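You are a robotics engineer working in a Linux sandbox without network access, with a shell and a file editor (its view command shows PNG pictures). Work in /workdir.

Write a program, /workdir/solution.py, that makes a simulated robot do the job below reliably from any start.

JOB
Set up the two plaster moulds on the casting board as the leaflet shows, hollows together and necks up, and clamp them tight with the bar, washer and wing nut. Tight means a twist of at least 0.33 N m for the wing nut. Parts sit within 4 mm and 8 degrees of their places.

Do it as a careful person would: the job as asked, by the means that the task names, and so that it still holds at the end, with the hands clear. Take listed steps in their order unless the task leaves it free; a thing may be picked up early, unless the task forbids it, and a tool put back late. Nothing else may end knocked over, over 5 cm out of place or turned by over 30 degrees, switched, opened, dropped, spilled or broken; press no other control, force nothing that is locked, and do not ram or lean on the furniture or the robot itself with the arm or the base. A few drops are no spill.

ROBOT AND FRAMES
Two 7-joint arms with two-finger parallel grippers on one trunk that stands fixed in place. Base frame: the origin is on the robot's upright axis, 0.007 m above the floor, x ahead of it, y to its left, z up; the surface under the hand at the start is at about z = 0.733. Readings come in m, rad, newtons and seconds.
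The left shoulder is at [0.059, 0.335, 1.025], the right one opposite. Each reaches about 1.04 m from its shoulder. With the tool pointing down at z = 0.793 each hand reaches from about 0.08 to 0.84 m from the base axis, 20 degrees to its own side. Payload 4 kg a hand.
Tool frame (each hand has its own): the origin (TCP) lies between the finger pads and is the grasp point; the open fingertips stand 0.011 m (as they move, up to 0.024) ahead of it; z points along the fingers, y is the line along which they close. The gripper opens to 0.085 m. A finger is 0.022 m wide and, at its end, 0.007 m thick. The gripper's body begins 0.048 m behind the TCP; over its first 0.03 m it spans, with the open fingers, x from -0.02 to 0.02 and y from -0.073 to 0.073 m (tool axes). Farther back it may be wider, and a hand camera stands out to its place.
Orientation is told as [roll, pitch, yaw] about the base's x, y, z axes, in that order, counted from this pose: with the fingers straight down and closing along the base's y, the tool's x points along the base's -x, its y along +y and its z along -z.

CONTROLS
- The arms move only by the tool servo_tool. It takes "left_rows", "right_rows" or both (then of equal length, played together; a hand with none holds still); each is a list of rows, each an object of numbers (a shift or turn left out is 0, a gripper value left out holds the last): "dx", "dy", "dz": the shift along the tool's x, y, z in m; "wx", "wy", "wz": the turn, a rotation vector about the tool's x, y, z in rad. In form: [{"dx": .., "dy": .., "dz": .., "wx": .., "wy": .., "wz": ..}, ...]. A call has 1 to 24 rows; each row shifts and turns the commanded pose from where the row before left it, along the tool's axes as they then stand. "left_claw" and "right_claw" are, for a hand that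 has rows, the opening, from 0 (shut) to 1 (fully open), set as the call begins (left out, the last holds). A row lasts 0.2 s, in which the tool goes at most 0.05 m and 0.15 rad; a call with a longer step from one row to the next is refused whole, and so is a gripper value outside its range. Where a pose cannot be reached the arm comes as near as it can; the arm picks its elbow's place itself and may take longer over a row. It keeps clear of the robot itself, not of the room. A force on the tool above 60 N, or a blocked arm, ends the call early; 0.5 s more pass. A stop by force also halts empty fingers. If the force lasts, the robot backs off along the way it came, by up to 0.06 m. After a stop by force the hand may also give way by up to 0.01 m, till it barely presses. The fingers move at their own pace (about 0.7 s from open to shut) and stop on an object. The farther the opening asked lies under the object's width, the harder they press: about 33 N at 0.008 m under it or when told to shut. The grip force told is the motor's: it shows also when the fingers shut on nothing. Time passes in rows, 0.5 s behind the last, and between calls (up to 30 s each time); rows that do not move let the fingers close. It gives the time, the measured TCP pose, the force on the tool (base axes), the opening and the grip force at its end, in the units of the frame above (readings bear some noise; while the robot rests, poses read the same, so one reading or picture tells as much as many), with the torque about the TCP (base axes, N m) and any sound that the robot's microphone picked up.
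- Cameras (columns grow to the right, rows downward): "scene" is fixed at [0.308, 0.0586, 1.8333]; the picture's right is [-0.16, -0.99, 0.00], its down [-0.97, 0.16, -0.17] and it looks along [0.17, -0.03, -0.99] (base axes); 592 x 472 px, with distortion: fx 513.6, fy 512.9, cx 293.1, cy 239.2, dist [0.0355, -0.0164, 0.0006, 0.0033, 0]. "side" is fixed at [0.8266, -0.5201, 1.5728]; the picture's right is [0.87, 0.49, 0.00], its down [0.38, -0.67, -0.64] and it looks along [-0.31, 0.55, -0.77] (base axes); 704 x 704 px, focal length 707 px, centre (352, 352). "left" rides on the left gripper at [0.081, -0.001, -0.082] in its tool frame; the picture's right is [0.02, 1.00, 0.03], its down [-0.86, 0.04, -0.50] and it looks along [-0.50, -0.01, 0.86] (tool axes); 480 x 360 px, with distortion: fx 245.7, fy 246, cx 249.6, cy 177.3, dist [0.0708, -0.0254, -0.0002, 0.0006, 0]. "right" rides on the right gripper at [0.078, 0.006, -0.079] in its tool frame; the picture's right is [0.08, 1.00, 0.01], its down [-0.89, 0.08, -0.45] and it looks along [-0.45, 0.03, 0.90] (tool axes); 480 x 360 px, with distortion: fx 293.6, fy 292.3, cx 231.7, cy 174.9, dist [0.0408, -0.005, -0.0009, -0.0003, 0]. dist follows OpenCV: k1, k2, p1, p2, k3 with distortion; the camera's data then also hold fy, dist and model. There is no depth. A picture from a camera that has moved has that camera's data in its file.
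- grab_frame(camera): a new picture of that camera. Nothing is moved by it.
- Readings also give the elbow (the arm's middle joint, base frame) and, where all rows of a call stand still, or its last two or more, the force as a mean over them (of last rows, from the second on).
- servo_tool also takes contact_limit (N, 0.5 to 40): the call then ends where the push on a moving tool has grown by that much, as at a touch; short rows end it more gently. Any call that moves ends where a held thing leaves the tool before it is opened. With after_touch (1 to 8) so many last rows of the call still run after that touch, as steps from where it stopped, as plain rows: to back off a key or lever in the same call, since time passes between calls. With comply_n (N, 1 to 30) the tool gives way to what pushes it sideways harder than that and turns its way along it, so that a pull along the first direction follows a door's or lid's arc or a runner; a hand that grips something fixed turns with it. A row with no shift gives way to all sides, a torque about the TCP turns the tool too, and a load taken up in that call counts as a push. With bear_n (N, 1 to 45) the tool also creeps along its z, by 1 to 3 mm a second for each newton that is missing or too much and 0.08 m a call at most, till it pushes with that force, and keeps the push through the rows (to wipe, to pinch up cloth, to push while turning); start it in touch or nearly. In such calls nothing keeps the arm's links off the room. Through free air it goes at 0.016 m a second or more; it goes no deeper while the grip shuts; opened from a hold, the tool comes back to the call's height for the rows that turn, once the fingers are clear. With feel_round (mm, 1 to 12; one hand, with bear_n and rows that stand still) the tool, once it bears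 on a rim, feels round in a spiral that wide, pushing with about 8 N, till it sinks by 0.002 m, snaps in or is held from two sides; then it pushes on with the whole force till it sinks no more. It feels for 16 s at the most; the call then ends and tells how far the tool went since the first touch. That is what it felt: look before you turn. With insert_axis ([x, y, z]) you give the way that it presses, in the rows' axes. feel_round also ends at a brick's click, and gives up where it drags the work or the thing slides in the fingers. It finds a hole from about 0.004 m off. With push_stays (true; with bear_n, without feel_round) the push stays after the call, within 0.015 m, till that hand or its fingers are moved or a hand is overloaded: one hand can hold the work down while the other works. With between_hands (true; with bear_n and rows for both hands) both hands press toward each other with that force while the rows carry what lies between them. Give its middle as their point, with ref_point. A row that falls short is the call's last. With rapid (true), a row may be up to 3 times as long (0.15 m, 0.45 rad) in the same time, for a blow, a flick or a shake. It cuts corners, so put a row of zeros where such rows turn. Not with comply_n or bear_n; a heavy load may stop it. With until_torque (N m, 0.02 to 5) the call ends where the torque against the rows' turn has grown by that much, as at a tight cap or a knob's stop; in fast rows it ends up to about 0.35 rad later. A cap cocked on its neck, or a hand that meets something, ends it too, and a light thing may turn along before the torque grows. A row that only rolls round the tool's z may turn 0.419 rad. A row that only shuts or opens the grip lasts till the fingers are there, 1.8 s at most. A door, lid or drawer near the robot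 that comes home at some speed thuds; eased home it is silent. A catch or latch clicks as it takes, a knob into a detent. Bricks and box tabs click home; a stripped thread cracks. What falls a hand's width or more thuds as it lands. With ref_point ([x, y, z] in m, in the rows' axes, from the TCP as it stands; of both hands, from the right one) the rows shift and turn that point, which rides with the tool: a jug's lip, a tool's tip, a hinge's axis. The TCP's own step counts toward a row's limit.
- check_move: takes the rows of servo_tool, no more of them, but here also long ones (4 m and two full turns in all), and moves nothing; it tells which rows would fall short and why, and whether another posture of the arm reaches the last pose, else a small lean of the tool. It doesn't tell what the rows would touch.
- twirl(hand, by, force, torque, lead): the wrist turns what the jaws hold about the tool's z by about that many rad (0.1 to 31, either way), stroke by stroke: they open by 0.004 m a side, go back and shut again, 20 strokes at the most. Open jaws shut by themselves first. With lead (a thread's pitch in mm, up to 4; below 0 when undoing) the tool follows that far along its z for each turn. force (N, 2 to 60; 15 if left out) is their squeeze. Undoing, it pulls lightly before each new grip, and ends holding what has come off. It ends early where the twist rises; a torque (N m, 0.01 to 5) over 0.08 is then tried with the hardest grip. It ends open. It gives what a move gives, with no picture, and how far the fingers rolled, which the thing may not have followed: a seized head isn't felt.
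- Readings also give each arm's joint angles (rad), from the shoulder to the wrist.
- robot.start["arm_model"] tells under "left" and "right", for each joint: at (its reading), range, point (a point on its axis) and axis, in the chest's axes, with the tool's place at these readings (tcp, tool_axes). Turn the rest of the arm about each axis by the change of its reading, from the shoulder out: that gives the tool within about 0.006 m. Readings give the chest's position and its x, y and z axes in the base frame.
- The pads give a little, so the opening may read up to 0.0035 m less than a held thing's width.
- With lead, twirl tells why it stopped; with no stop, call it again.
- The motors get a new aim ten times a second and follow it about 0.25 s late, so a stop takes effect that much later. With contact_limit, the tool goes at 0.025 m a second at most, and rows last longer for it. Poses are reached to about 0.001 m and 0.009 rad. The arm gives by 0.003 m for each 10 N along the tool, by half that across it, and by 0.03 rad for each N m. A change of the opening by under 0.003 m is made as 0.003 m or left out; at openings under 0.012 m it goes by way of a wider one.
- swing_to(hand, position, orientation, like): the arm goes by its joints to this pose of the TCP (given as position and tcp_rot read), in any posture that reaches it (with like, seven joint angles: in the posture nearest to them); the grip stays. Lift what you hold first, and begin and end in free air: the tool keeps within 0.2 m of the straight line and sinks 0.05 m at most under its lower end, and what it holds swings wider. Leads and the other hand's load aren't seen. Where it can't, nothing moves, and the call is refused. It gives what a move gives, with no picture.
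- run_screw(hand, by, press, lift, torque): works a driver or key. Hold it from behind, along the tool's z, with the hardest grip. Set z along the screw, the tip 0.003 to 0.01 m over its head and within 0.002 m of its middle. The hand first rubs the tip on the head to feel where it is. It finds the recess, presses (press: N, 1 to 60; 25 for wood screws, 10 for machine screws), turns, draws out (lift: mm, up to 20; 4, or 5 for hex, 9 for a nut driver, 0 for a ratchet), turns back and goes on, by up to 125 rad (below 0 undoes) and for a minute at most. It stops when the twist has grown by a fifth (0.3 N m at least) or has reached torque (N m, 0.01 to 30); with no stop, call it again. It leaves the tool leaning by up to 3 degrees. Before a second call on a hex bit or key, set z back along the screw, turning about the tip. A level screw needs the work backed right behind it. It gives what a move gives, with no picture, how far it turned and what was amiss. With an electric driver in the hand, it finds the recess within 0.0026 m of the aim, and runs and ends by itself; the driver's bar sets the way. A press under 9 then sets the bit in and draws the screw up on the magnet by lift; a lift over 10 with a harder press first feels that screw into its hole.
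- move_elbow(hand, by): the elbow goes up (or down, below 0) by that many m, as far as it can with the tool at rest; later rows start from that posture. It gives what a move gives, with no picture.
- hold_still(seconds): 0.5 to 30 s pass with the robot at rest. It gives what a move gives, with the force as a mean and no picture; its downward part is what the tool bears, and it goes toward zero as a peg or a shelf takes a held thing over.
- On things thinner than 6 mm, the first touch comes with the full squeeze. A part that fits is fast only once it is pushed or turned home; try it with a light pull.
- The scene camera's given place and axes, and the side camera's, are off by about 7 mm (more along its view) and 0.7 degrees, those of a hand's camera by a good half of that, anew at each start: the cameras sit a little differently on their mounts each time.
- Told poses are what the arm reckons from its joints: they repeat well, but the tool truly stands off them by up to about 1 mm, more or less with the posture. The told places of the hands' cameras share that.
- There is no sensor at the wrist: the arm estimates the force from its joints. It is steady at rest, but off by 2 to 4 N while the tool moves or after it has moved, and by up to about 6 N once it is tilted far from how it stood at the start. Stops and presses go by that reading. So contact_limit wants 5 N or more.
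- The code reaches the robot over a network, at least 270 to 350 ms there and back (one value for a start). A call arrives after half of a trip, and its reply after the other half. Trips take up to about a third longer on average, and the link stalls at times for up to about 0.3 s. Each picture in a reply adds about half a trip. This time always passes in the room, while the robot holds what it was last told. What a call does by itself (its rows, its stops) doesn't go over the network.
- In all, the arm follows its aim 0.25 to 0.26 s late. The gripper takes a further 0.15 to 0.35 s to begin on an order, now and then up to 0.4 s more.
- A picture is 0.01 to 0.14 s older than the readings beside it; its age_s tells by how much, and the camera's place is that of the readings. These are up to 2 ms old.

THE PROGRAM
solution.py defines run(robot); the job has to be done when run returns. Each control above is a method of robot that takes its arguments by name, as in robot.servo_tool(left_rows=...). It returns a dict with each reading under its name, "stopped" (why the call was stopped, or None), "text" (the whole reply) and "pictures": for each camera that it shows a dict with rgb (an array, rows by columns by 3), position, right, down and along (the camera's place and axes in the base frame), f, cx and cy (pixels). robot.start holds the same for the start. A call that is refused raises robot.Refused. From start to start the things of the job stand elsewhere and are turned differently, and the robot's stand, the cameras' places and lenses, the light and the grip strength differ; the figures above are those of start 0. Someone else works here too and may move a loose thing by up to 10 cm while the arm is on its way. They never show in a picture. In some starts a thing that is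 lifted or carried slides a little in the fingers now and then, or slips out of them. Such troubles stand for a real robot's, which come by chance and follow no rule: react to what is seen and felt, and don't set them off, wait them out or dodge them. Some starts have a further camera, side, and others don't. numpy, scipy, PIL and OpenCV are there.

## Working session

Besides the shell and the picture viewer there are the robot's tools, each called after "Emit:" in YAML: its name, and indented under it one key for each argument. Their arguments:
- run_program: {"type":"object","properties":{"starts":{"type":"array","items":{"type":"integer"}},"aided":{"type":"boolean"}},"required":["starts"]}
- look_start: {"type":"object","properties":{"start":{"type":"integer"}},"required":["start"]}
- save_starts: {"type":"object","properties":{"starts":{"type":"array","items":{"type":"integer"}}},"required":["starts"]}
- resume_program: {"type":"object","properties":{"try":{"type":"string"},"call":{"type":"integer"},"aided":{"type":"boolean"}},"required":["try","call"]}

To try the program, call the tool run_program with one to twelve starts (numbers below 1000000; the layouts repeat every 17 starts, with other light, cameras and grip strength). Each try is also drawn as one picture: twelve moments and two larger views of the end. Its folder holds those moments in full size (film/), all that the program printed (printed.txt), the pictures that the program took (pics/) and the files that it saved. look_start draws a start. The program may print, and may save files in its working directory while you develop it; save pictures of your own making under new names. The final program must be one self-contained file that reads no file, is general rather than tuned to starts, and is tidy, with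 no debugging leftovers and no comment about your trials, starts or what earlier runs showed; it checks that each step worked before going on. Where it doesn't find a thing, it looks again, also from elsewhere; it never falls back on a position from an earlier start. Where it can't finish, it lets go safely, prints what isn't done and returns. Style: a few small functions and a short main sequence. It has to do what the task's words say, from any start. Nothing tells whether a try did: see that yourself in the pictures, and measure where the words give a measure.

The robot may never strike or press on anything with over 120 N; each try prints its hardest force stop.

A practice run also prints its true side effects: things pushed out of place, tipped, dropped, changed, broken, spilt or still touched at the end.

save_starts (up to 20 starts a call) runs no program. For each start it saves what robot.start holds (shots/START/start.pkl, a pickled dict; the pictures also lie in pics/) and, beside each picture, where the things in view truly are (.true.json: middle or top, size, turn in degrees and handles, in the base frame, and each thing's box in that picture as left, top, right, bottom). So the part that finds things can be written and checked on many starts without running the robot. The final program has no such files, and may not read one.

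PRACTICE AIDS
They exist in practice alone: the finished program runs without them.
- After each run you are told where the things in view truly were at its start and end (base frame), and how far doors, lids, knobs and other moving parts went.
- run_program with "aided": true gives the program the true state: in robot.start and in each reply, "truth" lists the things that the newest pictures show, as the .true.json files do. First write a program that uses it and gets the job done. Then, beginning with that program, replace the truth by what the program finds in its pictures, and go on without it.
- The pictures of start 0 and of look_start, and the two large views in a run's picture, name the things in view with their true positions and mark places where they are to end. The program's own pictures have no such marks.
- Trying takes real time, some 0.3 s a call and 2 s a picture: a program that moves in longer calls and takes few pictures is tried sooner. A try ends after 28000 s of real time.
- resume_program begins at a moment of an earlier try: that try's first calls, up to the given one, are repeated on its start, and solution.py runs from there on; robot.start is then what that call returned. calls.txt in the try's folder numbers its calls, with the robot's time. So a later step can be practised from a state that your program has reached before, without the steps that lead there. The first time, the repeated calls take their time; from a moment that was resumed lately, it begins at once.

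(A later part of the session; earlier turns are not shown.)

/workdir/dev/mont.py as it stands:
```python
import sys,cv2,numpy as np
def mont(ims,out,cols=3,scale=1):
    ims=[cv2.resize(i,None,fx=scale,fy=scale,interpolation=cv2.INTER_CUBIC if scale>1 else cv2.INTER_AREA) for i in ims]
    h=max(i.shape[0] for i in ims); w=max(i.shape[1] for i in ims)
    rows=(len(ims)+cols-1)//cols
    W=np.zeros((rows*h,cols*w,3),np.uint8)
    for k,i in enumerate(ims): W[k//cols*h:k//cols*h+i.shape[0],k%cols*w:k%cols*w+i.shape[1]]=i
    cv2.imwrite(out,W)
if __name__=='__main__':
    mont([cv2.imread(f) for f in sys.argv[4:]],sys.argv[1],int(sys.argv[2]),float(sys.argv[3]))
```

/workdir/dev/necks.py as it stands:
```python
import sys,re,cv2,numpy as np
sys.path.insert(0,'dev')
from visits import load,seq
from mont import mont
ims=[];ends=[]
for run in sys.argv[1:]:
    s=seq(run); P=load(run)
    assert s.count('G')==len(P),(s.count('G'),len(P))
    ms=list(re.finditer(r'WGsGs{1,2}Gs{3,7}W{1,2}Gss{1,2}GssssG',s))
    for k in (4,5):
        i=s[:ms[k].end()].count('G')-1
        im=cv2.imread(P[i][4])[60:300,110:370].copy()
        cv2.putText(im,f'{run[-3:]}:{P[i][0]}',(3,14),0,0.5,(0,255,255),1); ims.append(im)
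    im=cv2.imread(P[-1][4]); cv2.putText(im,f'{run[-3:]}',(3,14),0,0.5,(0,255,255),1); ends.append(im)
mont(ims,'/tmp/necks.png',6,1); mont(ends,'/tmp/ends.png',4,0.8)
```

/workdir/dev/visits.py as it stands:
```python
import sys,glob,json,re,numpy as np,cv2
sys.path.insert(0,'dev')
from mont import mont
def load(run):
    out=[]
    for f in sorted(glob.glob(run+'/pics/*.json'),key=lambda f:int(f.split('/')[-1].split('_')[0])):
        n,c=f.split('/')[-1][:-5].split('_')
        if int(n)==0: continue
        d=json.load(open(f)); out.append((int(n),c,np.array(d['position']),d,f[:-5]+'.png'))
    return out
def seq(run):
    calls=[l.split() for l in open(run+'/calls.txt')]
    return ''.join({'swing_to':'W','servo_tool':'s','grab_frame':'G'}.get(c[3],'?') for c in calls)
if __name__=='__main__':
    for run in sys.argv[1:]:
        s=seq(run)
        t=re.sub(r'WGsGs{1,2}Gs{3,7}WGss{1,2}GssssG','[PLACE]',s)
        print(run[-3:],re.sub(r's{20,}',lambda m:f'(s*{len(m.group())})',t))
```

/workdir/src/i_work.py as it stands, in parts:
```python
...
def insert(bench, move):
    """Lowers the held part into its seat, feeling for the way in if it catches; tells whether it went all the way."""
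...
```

```bash
cd /workdir && cmp solution.py runs/033_start185/solution.py && echo same && sed -i "s/run\[-3:\]/run.split(\"start\")[1]/g" dev/visits.py dev/necks.py && python3 dev/visits.py runs/033_start* && python3 dev/necks.py runs/033_start*; python3 -c "
s=list(range(173,190))+[41007,152311,263529,374741,585953,696172,907384]
print(len(s),sorted({k%17 for k in s}))"
```

```text
same
152311 WsWGWGWGWGWWGWGWGWGWGWGWGWWGWGWGW[PLACE]ssW[PLACE]ss[PLACE]s[PLACE]s[PLACE]s[PLACE]s[PLACE]sW[PLACE]sW[PLACE][PLACE]WWGsGsGssssssWGssssGss[PLACE]WW(s*86)GsWsW
185 WWGWGWGWGWWGWGWGWGWGWGWGWWGWGWG[PLACE]ss[PLACE]ss[PLACE]sWGsGsGssssWsGWGWGWGWGWWGWGWGWGW[PLACE]sW[PLACE]ssWGsGsGssssWsGWWsGWGWGWGWWGWGWGWGWGsGsGsssssWsGWWGWGWGWGWWGWGWGWGWGsGsGssssWGssssGssW[PLACE]sW[PLACE]sWGsGsGsssssWsGWWsGWGWGWGWWGWGWGWG[PLACE]sW[PLACE]s[PLACE]WWGsGsGssssssWGssssGss[PLACE]WW(s*78)GsWsW
186 WWGWGWGWGWWGWGWGWGWGWGWGWWGWGWG[PLACE]ssW[PLACE]ssW[PLACE]ss[PLACE]ssW[PLACE]ssWW[PLACE]ss[PLACE]s[PLACE]s[PLACE]sW[PLACE]WWGsGsGssssssWGssssGssWWGsGsGssssssWGssssGss[PLACE]WW(s*98)GsWsW
187 WssWGWGWGWGWWGWGWGWGWGWGWGWWGWGWG[PLACE]ss[PLACE]ssW[PLACE]sW[PLACE]s[PLACE]s[PLACE]sW[PLACE]s[PLACE]sW[PLACE]sW[PLACE]WWGsGsGssssssWGssssGss[PLACE]W(s*98)GsWsW
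188 sWsWGWGWGWGWWGWGWGWGWGWGWGWWGWGWG[PLACE]ssW[PLACE]ssW[PLACE]s[PLACE]s[PLACE]s[PLACE]sW[PLACE]sW[PLACE]s[PLACE]s[PLACE]WWGsGsGssssssWWGssssGssWGsGsGssssssWWsGWGWGWGWWsGWGWGWGWGWGWGWWGWGWGWGW[PLACE]W(s*70)GsWsW
189 sWWGWGWGWGWWGWGWGWGWGWGWGWWGWGWGW[PLACE]ssW[PLACE]ssW[PLACE]sW[PLACE]s[PLACE]s[PLACE]sW[PLACE]sW[PLACE]s[PLACE][PLACE]WGsGsGssWGWGsGsGssWGWGsGsGssssssWGssssGssWGsGssWGsGsGssssssWGssssGss[PLACE]W(s*86)GsWsW
263529 WWGWGWGWGWWGWGWGWGWGWGWGWWGWGWG[PLACE]ssW[PLACE]ssW[PLACE]ss[PLACE]sW[PLACE]ss[PLACE]ssW[PLACE]s[PLACE]s[PLACE]s[PLACE]sWGsGsGssssssWGssssGss[PLACE]W(s*94)GsWsW
374741 WsWGWGWGWGWWGWGWGWGWGWGWGWWGWGWGs[PLACE]ssW[PLACE]ssW[PLACE]ssW[PLACE]ssW[PLACE]ss[PLACE]ss[PLACE]s[PLACE]s[PLACE]sWGsGsGssWWGWGWWsGWGWGWGWWsGWGWGWGW[PLACE]WGsGsGssssssWGssssGssWWGsGsGssssssWGssssGssW[PLACE]W(s*91)GsWsW
41007 WssWGWGWGWGWWGWGWGWGWGWGWGWWGWGWG[PLACE]ssWWGsGsGssssWGssssWsGWGWGWGWWsGWGWGW[PLACE]sWWGsGsGsssssWsGWGWGWGWGWWsGWGWGWGW[PLACE]sW[PLACE]sWWGsGsGssssWGssssGss[PLACE]sWGsGsGssssWWsGWGWGWGWGWWsGWGWGWG[PLACE]sWWGsGsGsssssWsGWGWGWGWGWWsGWGWGWGW[PLACE]s[PLACE]s[PLACE]WWGsGsGssssssWGssssGssW[PLACE]WW(s*73)GsWsW
585953 sWWGWGWGWGWWGWGWGWGWGWGWGWWGWGWG[PLACE]ss[PLACE]ssWGsGsGssssWsGWGWGWGWGWWGWGWGWGW[PLACE]ss[PLACE]ssW[PLACE]ss[PLACE]ss[PLACE]sW[PLACE]s[PLACE]sW[PLACE]WGsGsGssssssWGssssGssWGsGsGssssssWGssssGssW[PLACE]W(s*70)GssWsW
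696172 sWsWGWGWGWGWWGWGWGWGWGWGWGWWGWGWGW[PLACE]ssW[PLACE]ss[PLACE]sW[PLACE]s[PLACE]sW[PLACE]s[PLACE]sW[PLACE]sW[PLACE][PLACE]sWGsGsGssssssWWGssssGss[PLACE]W(s*94)GsWsW
907384 sWsWGWGWGWGWWGWGWGWGWGWGWGWWGWGWG[PLACE]ss[PLACE]ssW[PLACE]ss[PLACE]ssW[PLACE]s[PLACE]ssWGsGssssW[PLACE]sWWGWsGWGWGWGWWsGWGWGWGW[PLACE]s[PLACE]sW[PLACE]WWGsGsGssssssWGssssGssWGsGsGssssssWGssssGss[PLACE]W(s*86)GsWsW
24 [0, 1, 2, 3, 4, 5, 6, 7, 8, 9, 10, 11, 12, 13, 14, 15, 16]
```

View /tmp/necks.png

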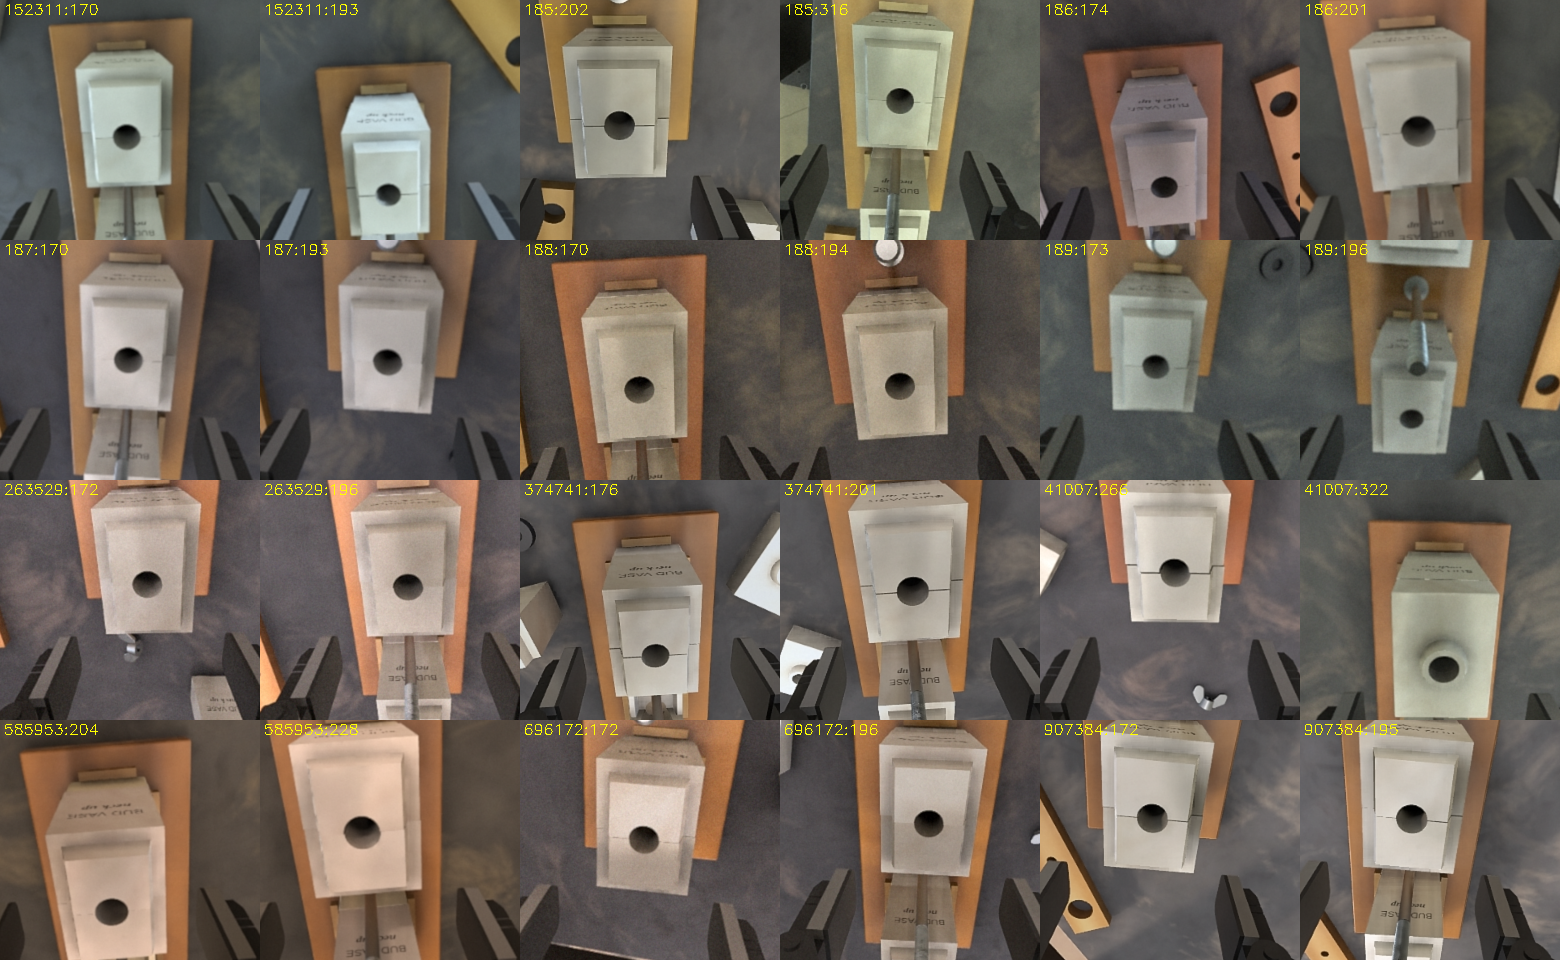

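View /tmp/ends.png

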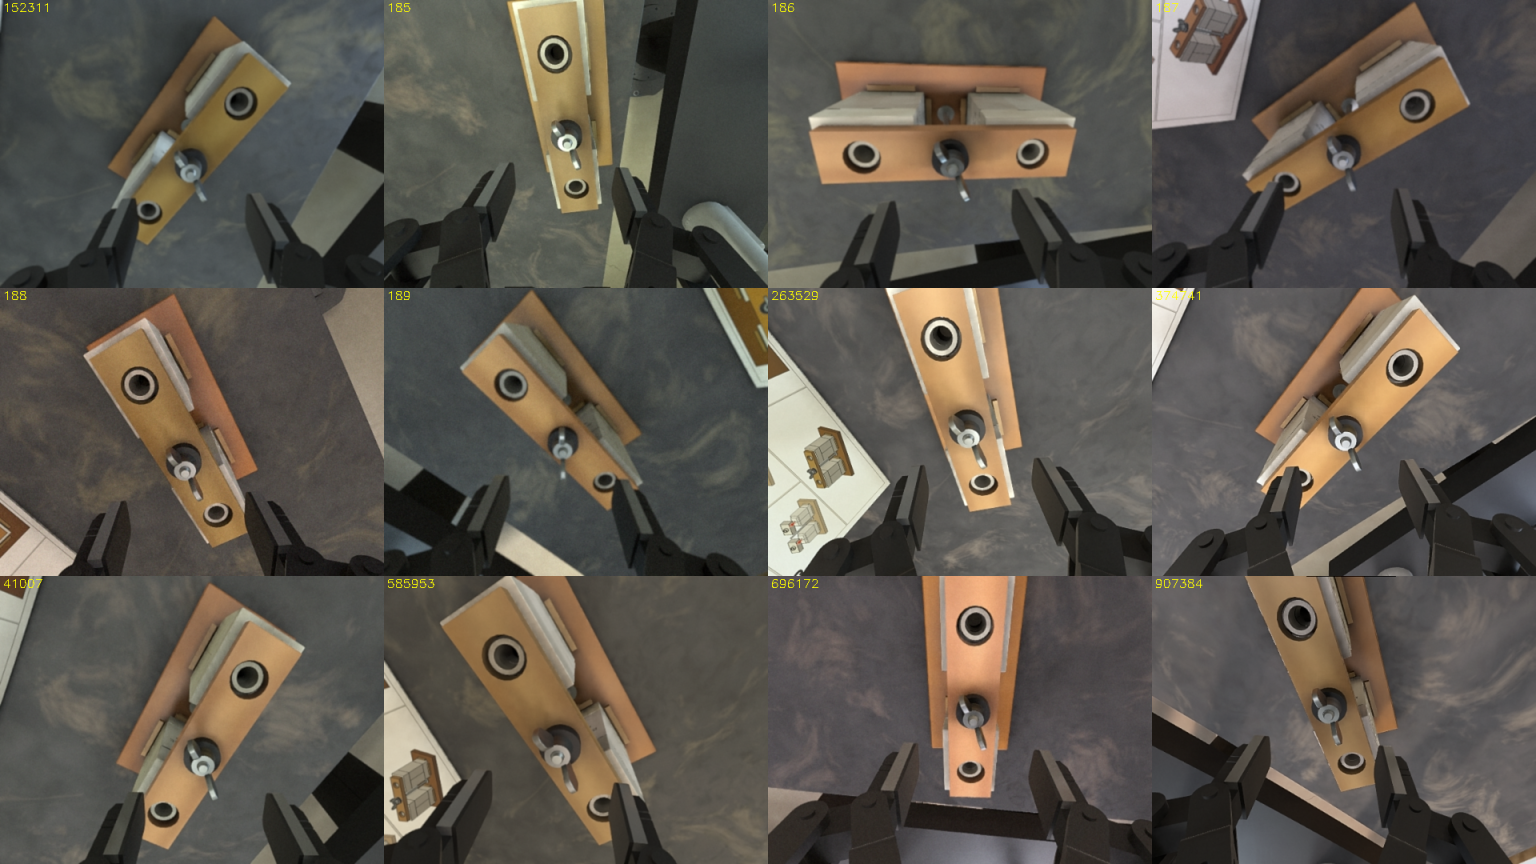

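```bash
cd /workdir && cat > dev/events2.py <<'EOF'
import sys,re,cv2,numpy as np
sys.path.insert(0,'dev')
from visits import load,seq
from mont import mont
def tiles(start,P,idx):
    out=[]
    for i in idx:
        p=P[i]; im=cv2.imread(p[4]); cv2.putText(im,f'{start}:{p[0]}{p[1][0]}',(3,24),0,0.9,(0,255,255),2); out.append(im)
    return out
a=[]
for start in (185,188,41007,585953):
    run=f'runs/033_start{start}'; s=seq(run); P=load(run)
    for m in re.finditer(r'WGsGsGs{4,6}W{1,2}sG',s):
        i=s[:m.start()].count('G'); a+=tiles(start,P,[i,i+2,i+3])
mont(a,'/tmp/ev1.png',6,0.55)
b=[]
run='runs/033_start41007'; s=seq(run); P=load(run)
i=s[:s.index('WGsGsGssssWGssssWsG')].count('G'); b+=tiles(41007,P,[i+2,i+3,i+4,i+5])
ms=list(re.finditer(r'WGsGs{1,2}Gs{3,7}W{1,2}Gss{1,2}GssssG',s)); b+=tiles(41007,P,[s[:ms[k].end()].count('G')-1 for k in (3,4)])
for start,pat in ((189,'WGsGsGssWGWGsGsGssWGWG'),(374741,'WGsGsGssWWGWGWWsG'),(907384,'WGsGssssW'),(907384,'WWGWsGWGWGWGWWsG')):
    run=f'runs/033_start{start}'; s=seq(run); P=load(run)
    i=s[:s.index(pat)].count('G'); b+=tiles(start,P,range(i,i+6))
mont(b,'/tmp/ev2.png',6,0.55)
EOF
python3 dev/events2.py
```

```text
(no output)
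```

View /tmp/ev1.png

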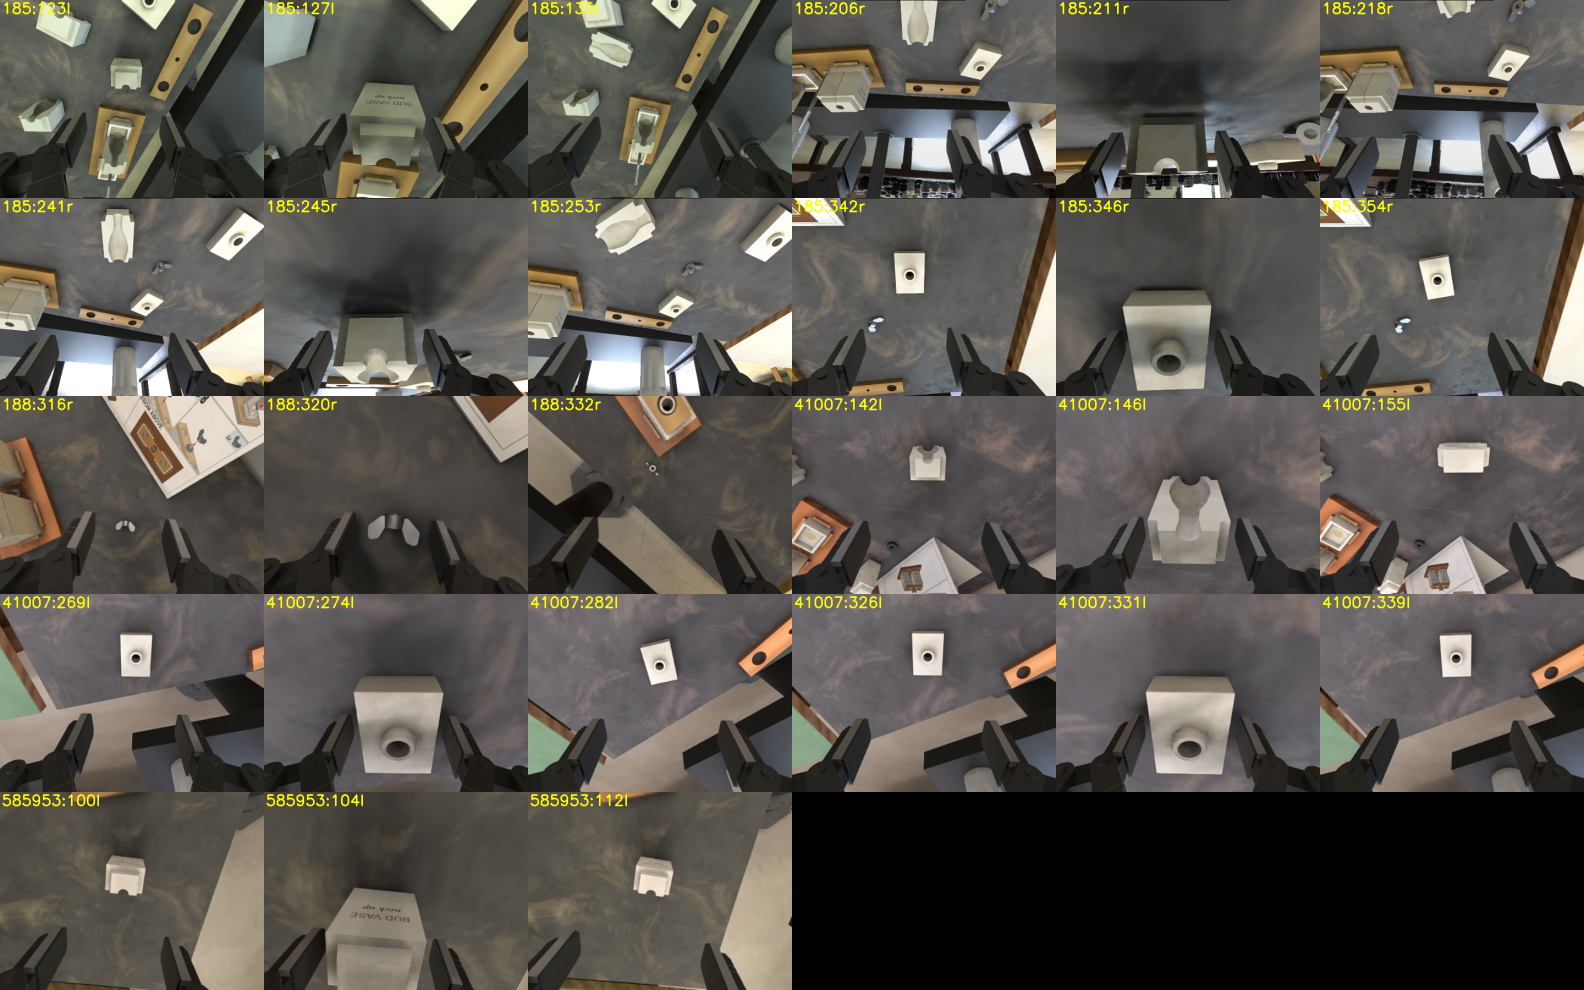

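View /tmp/ev2.png

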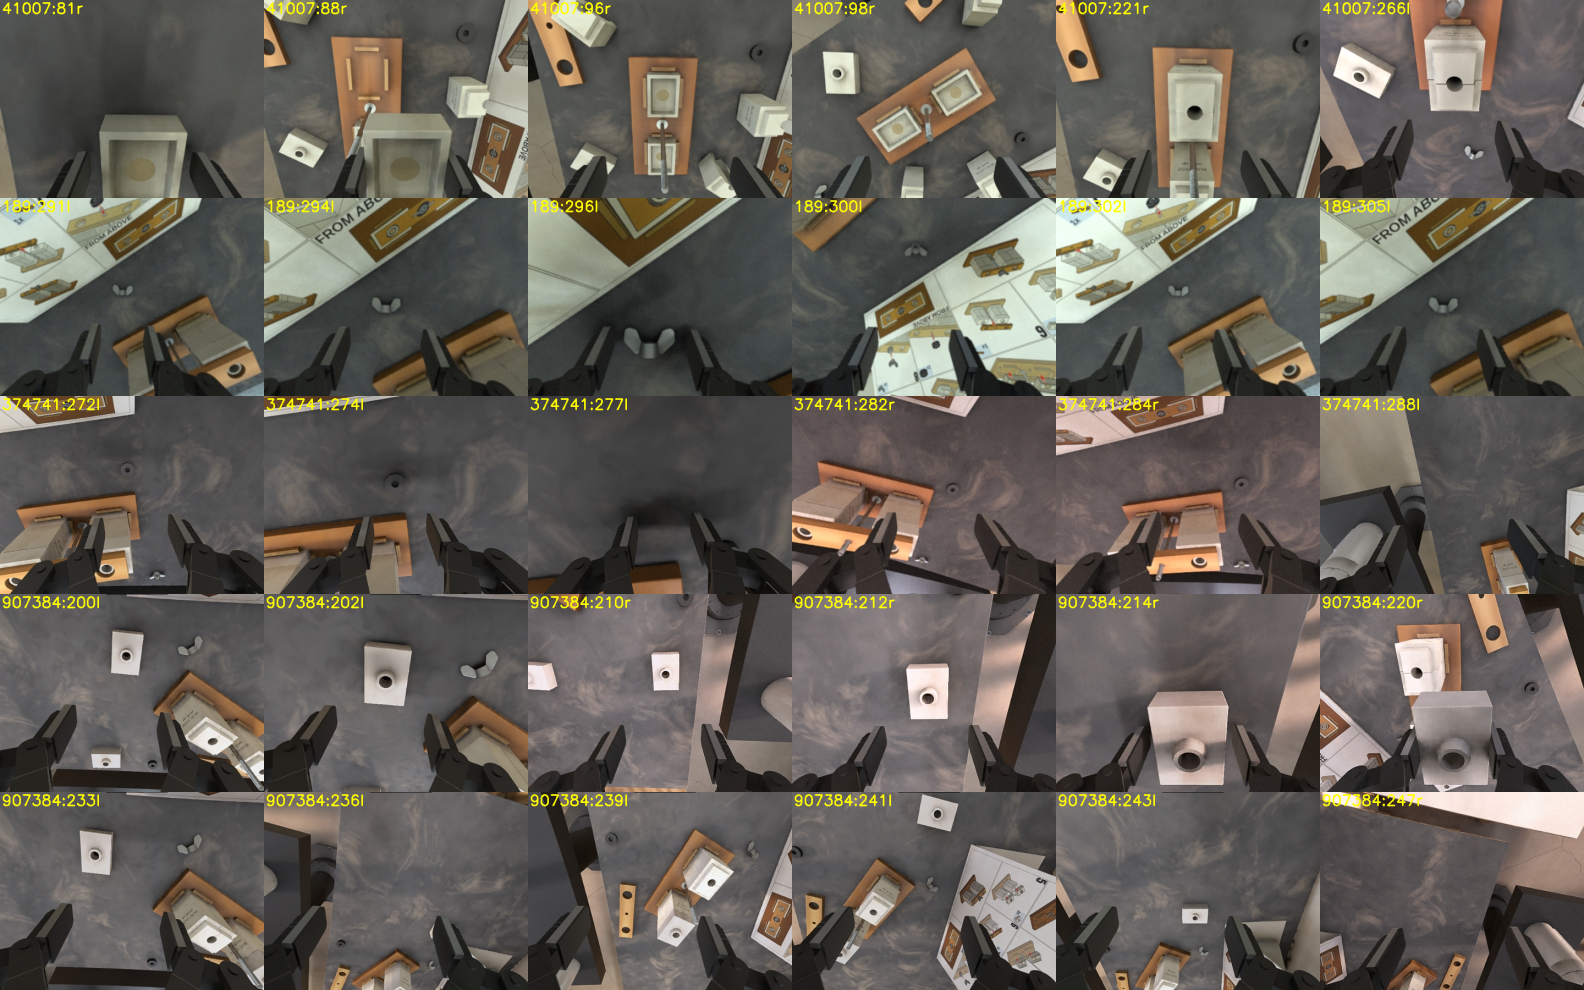

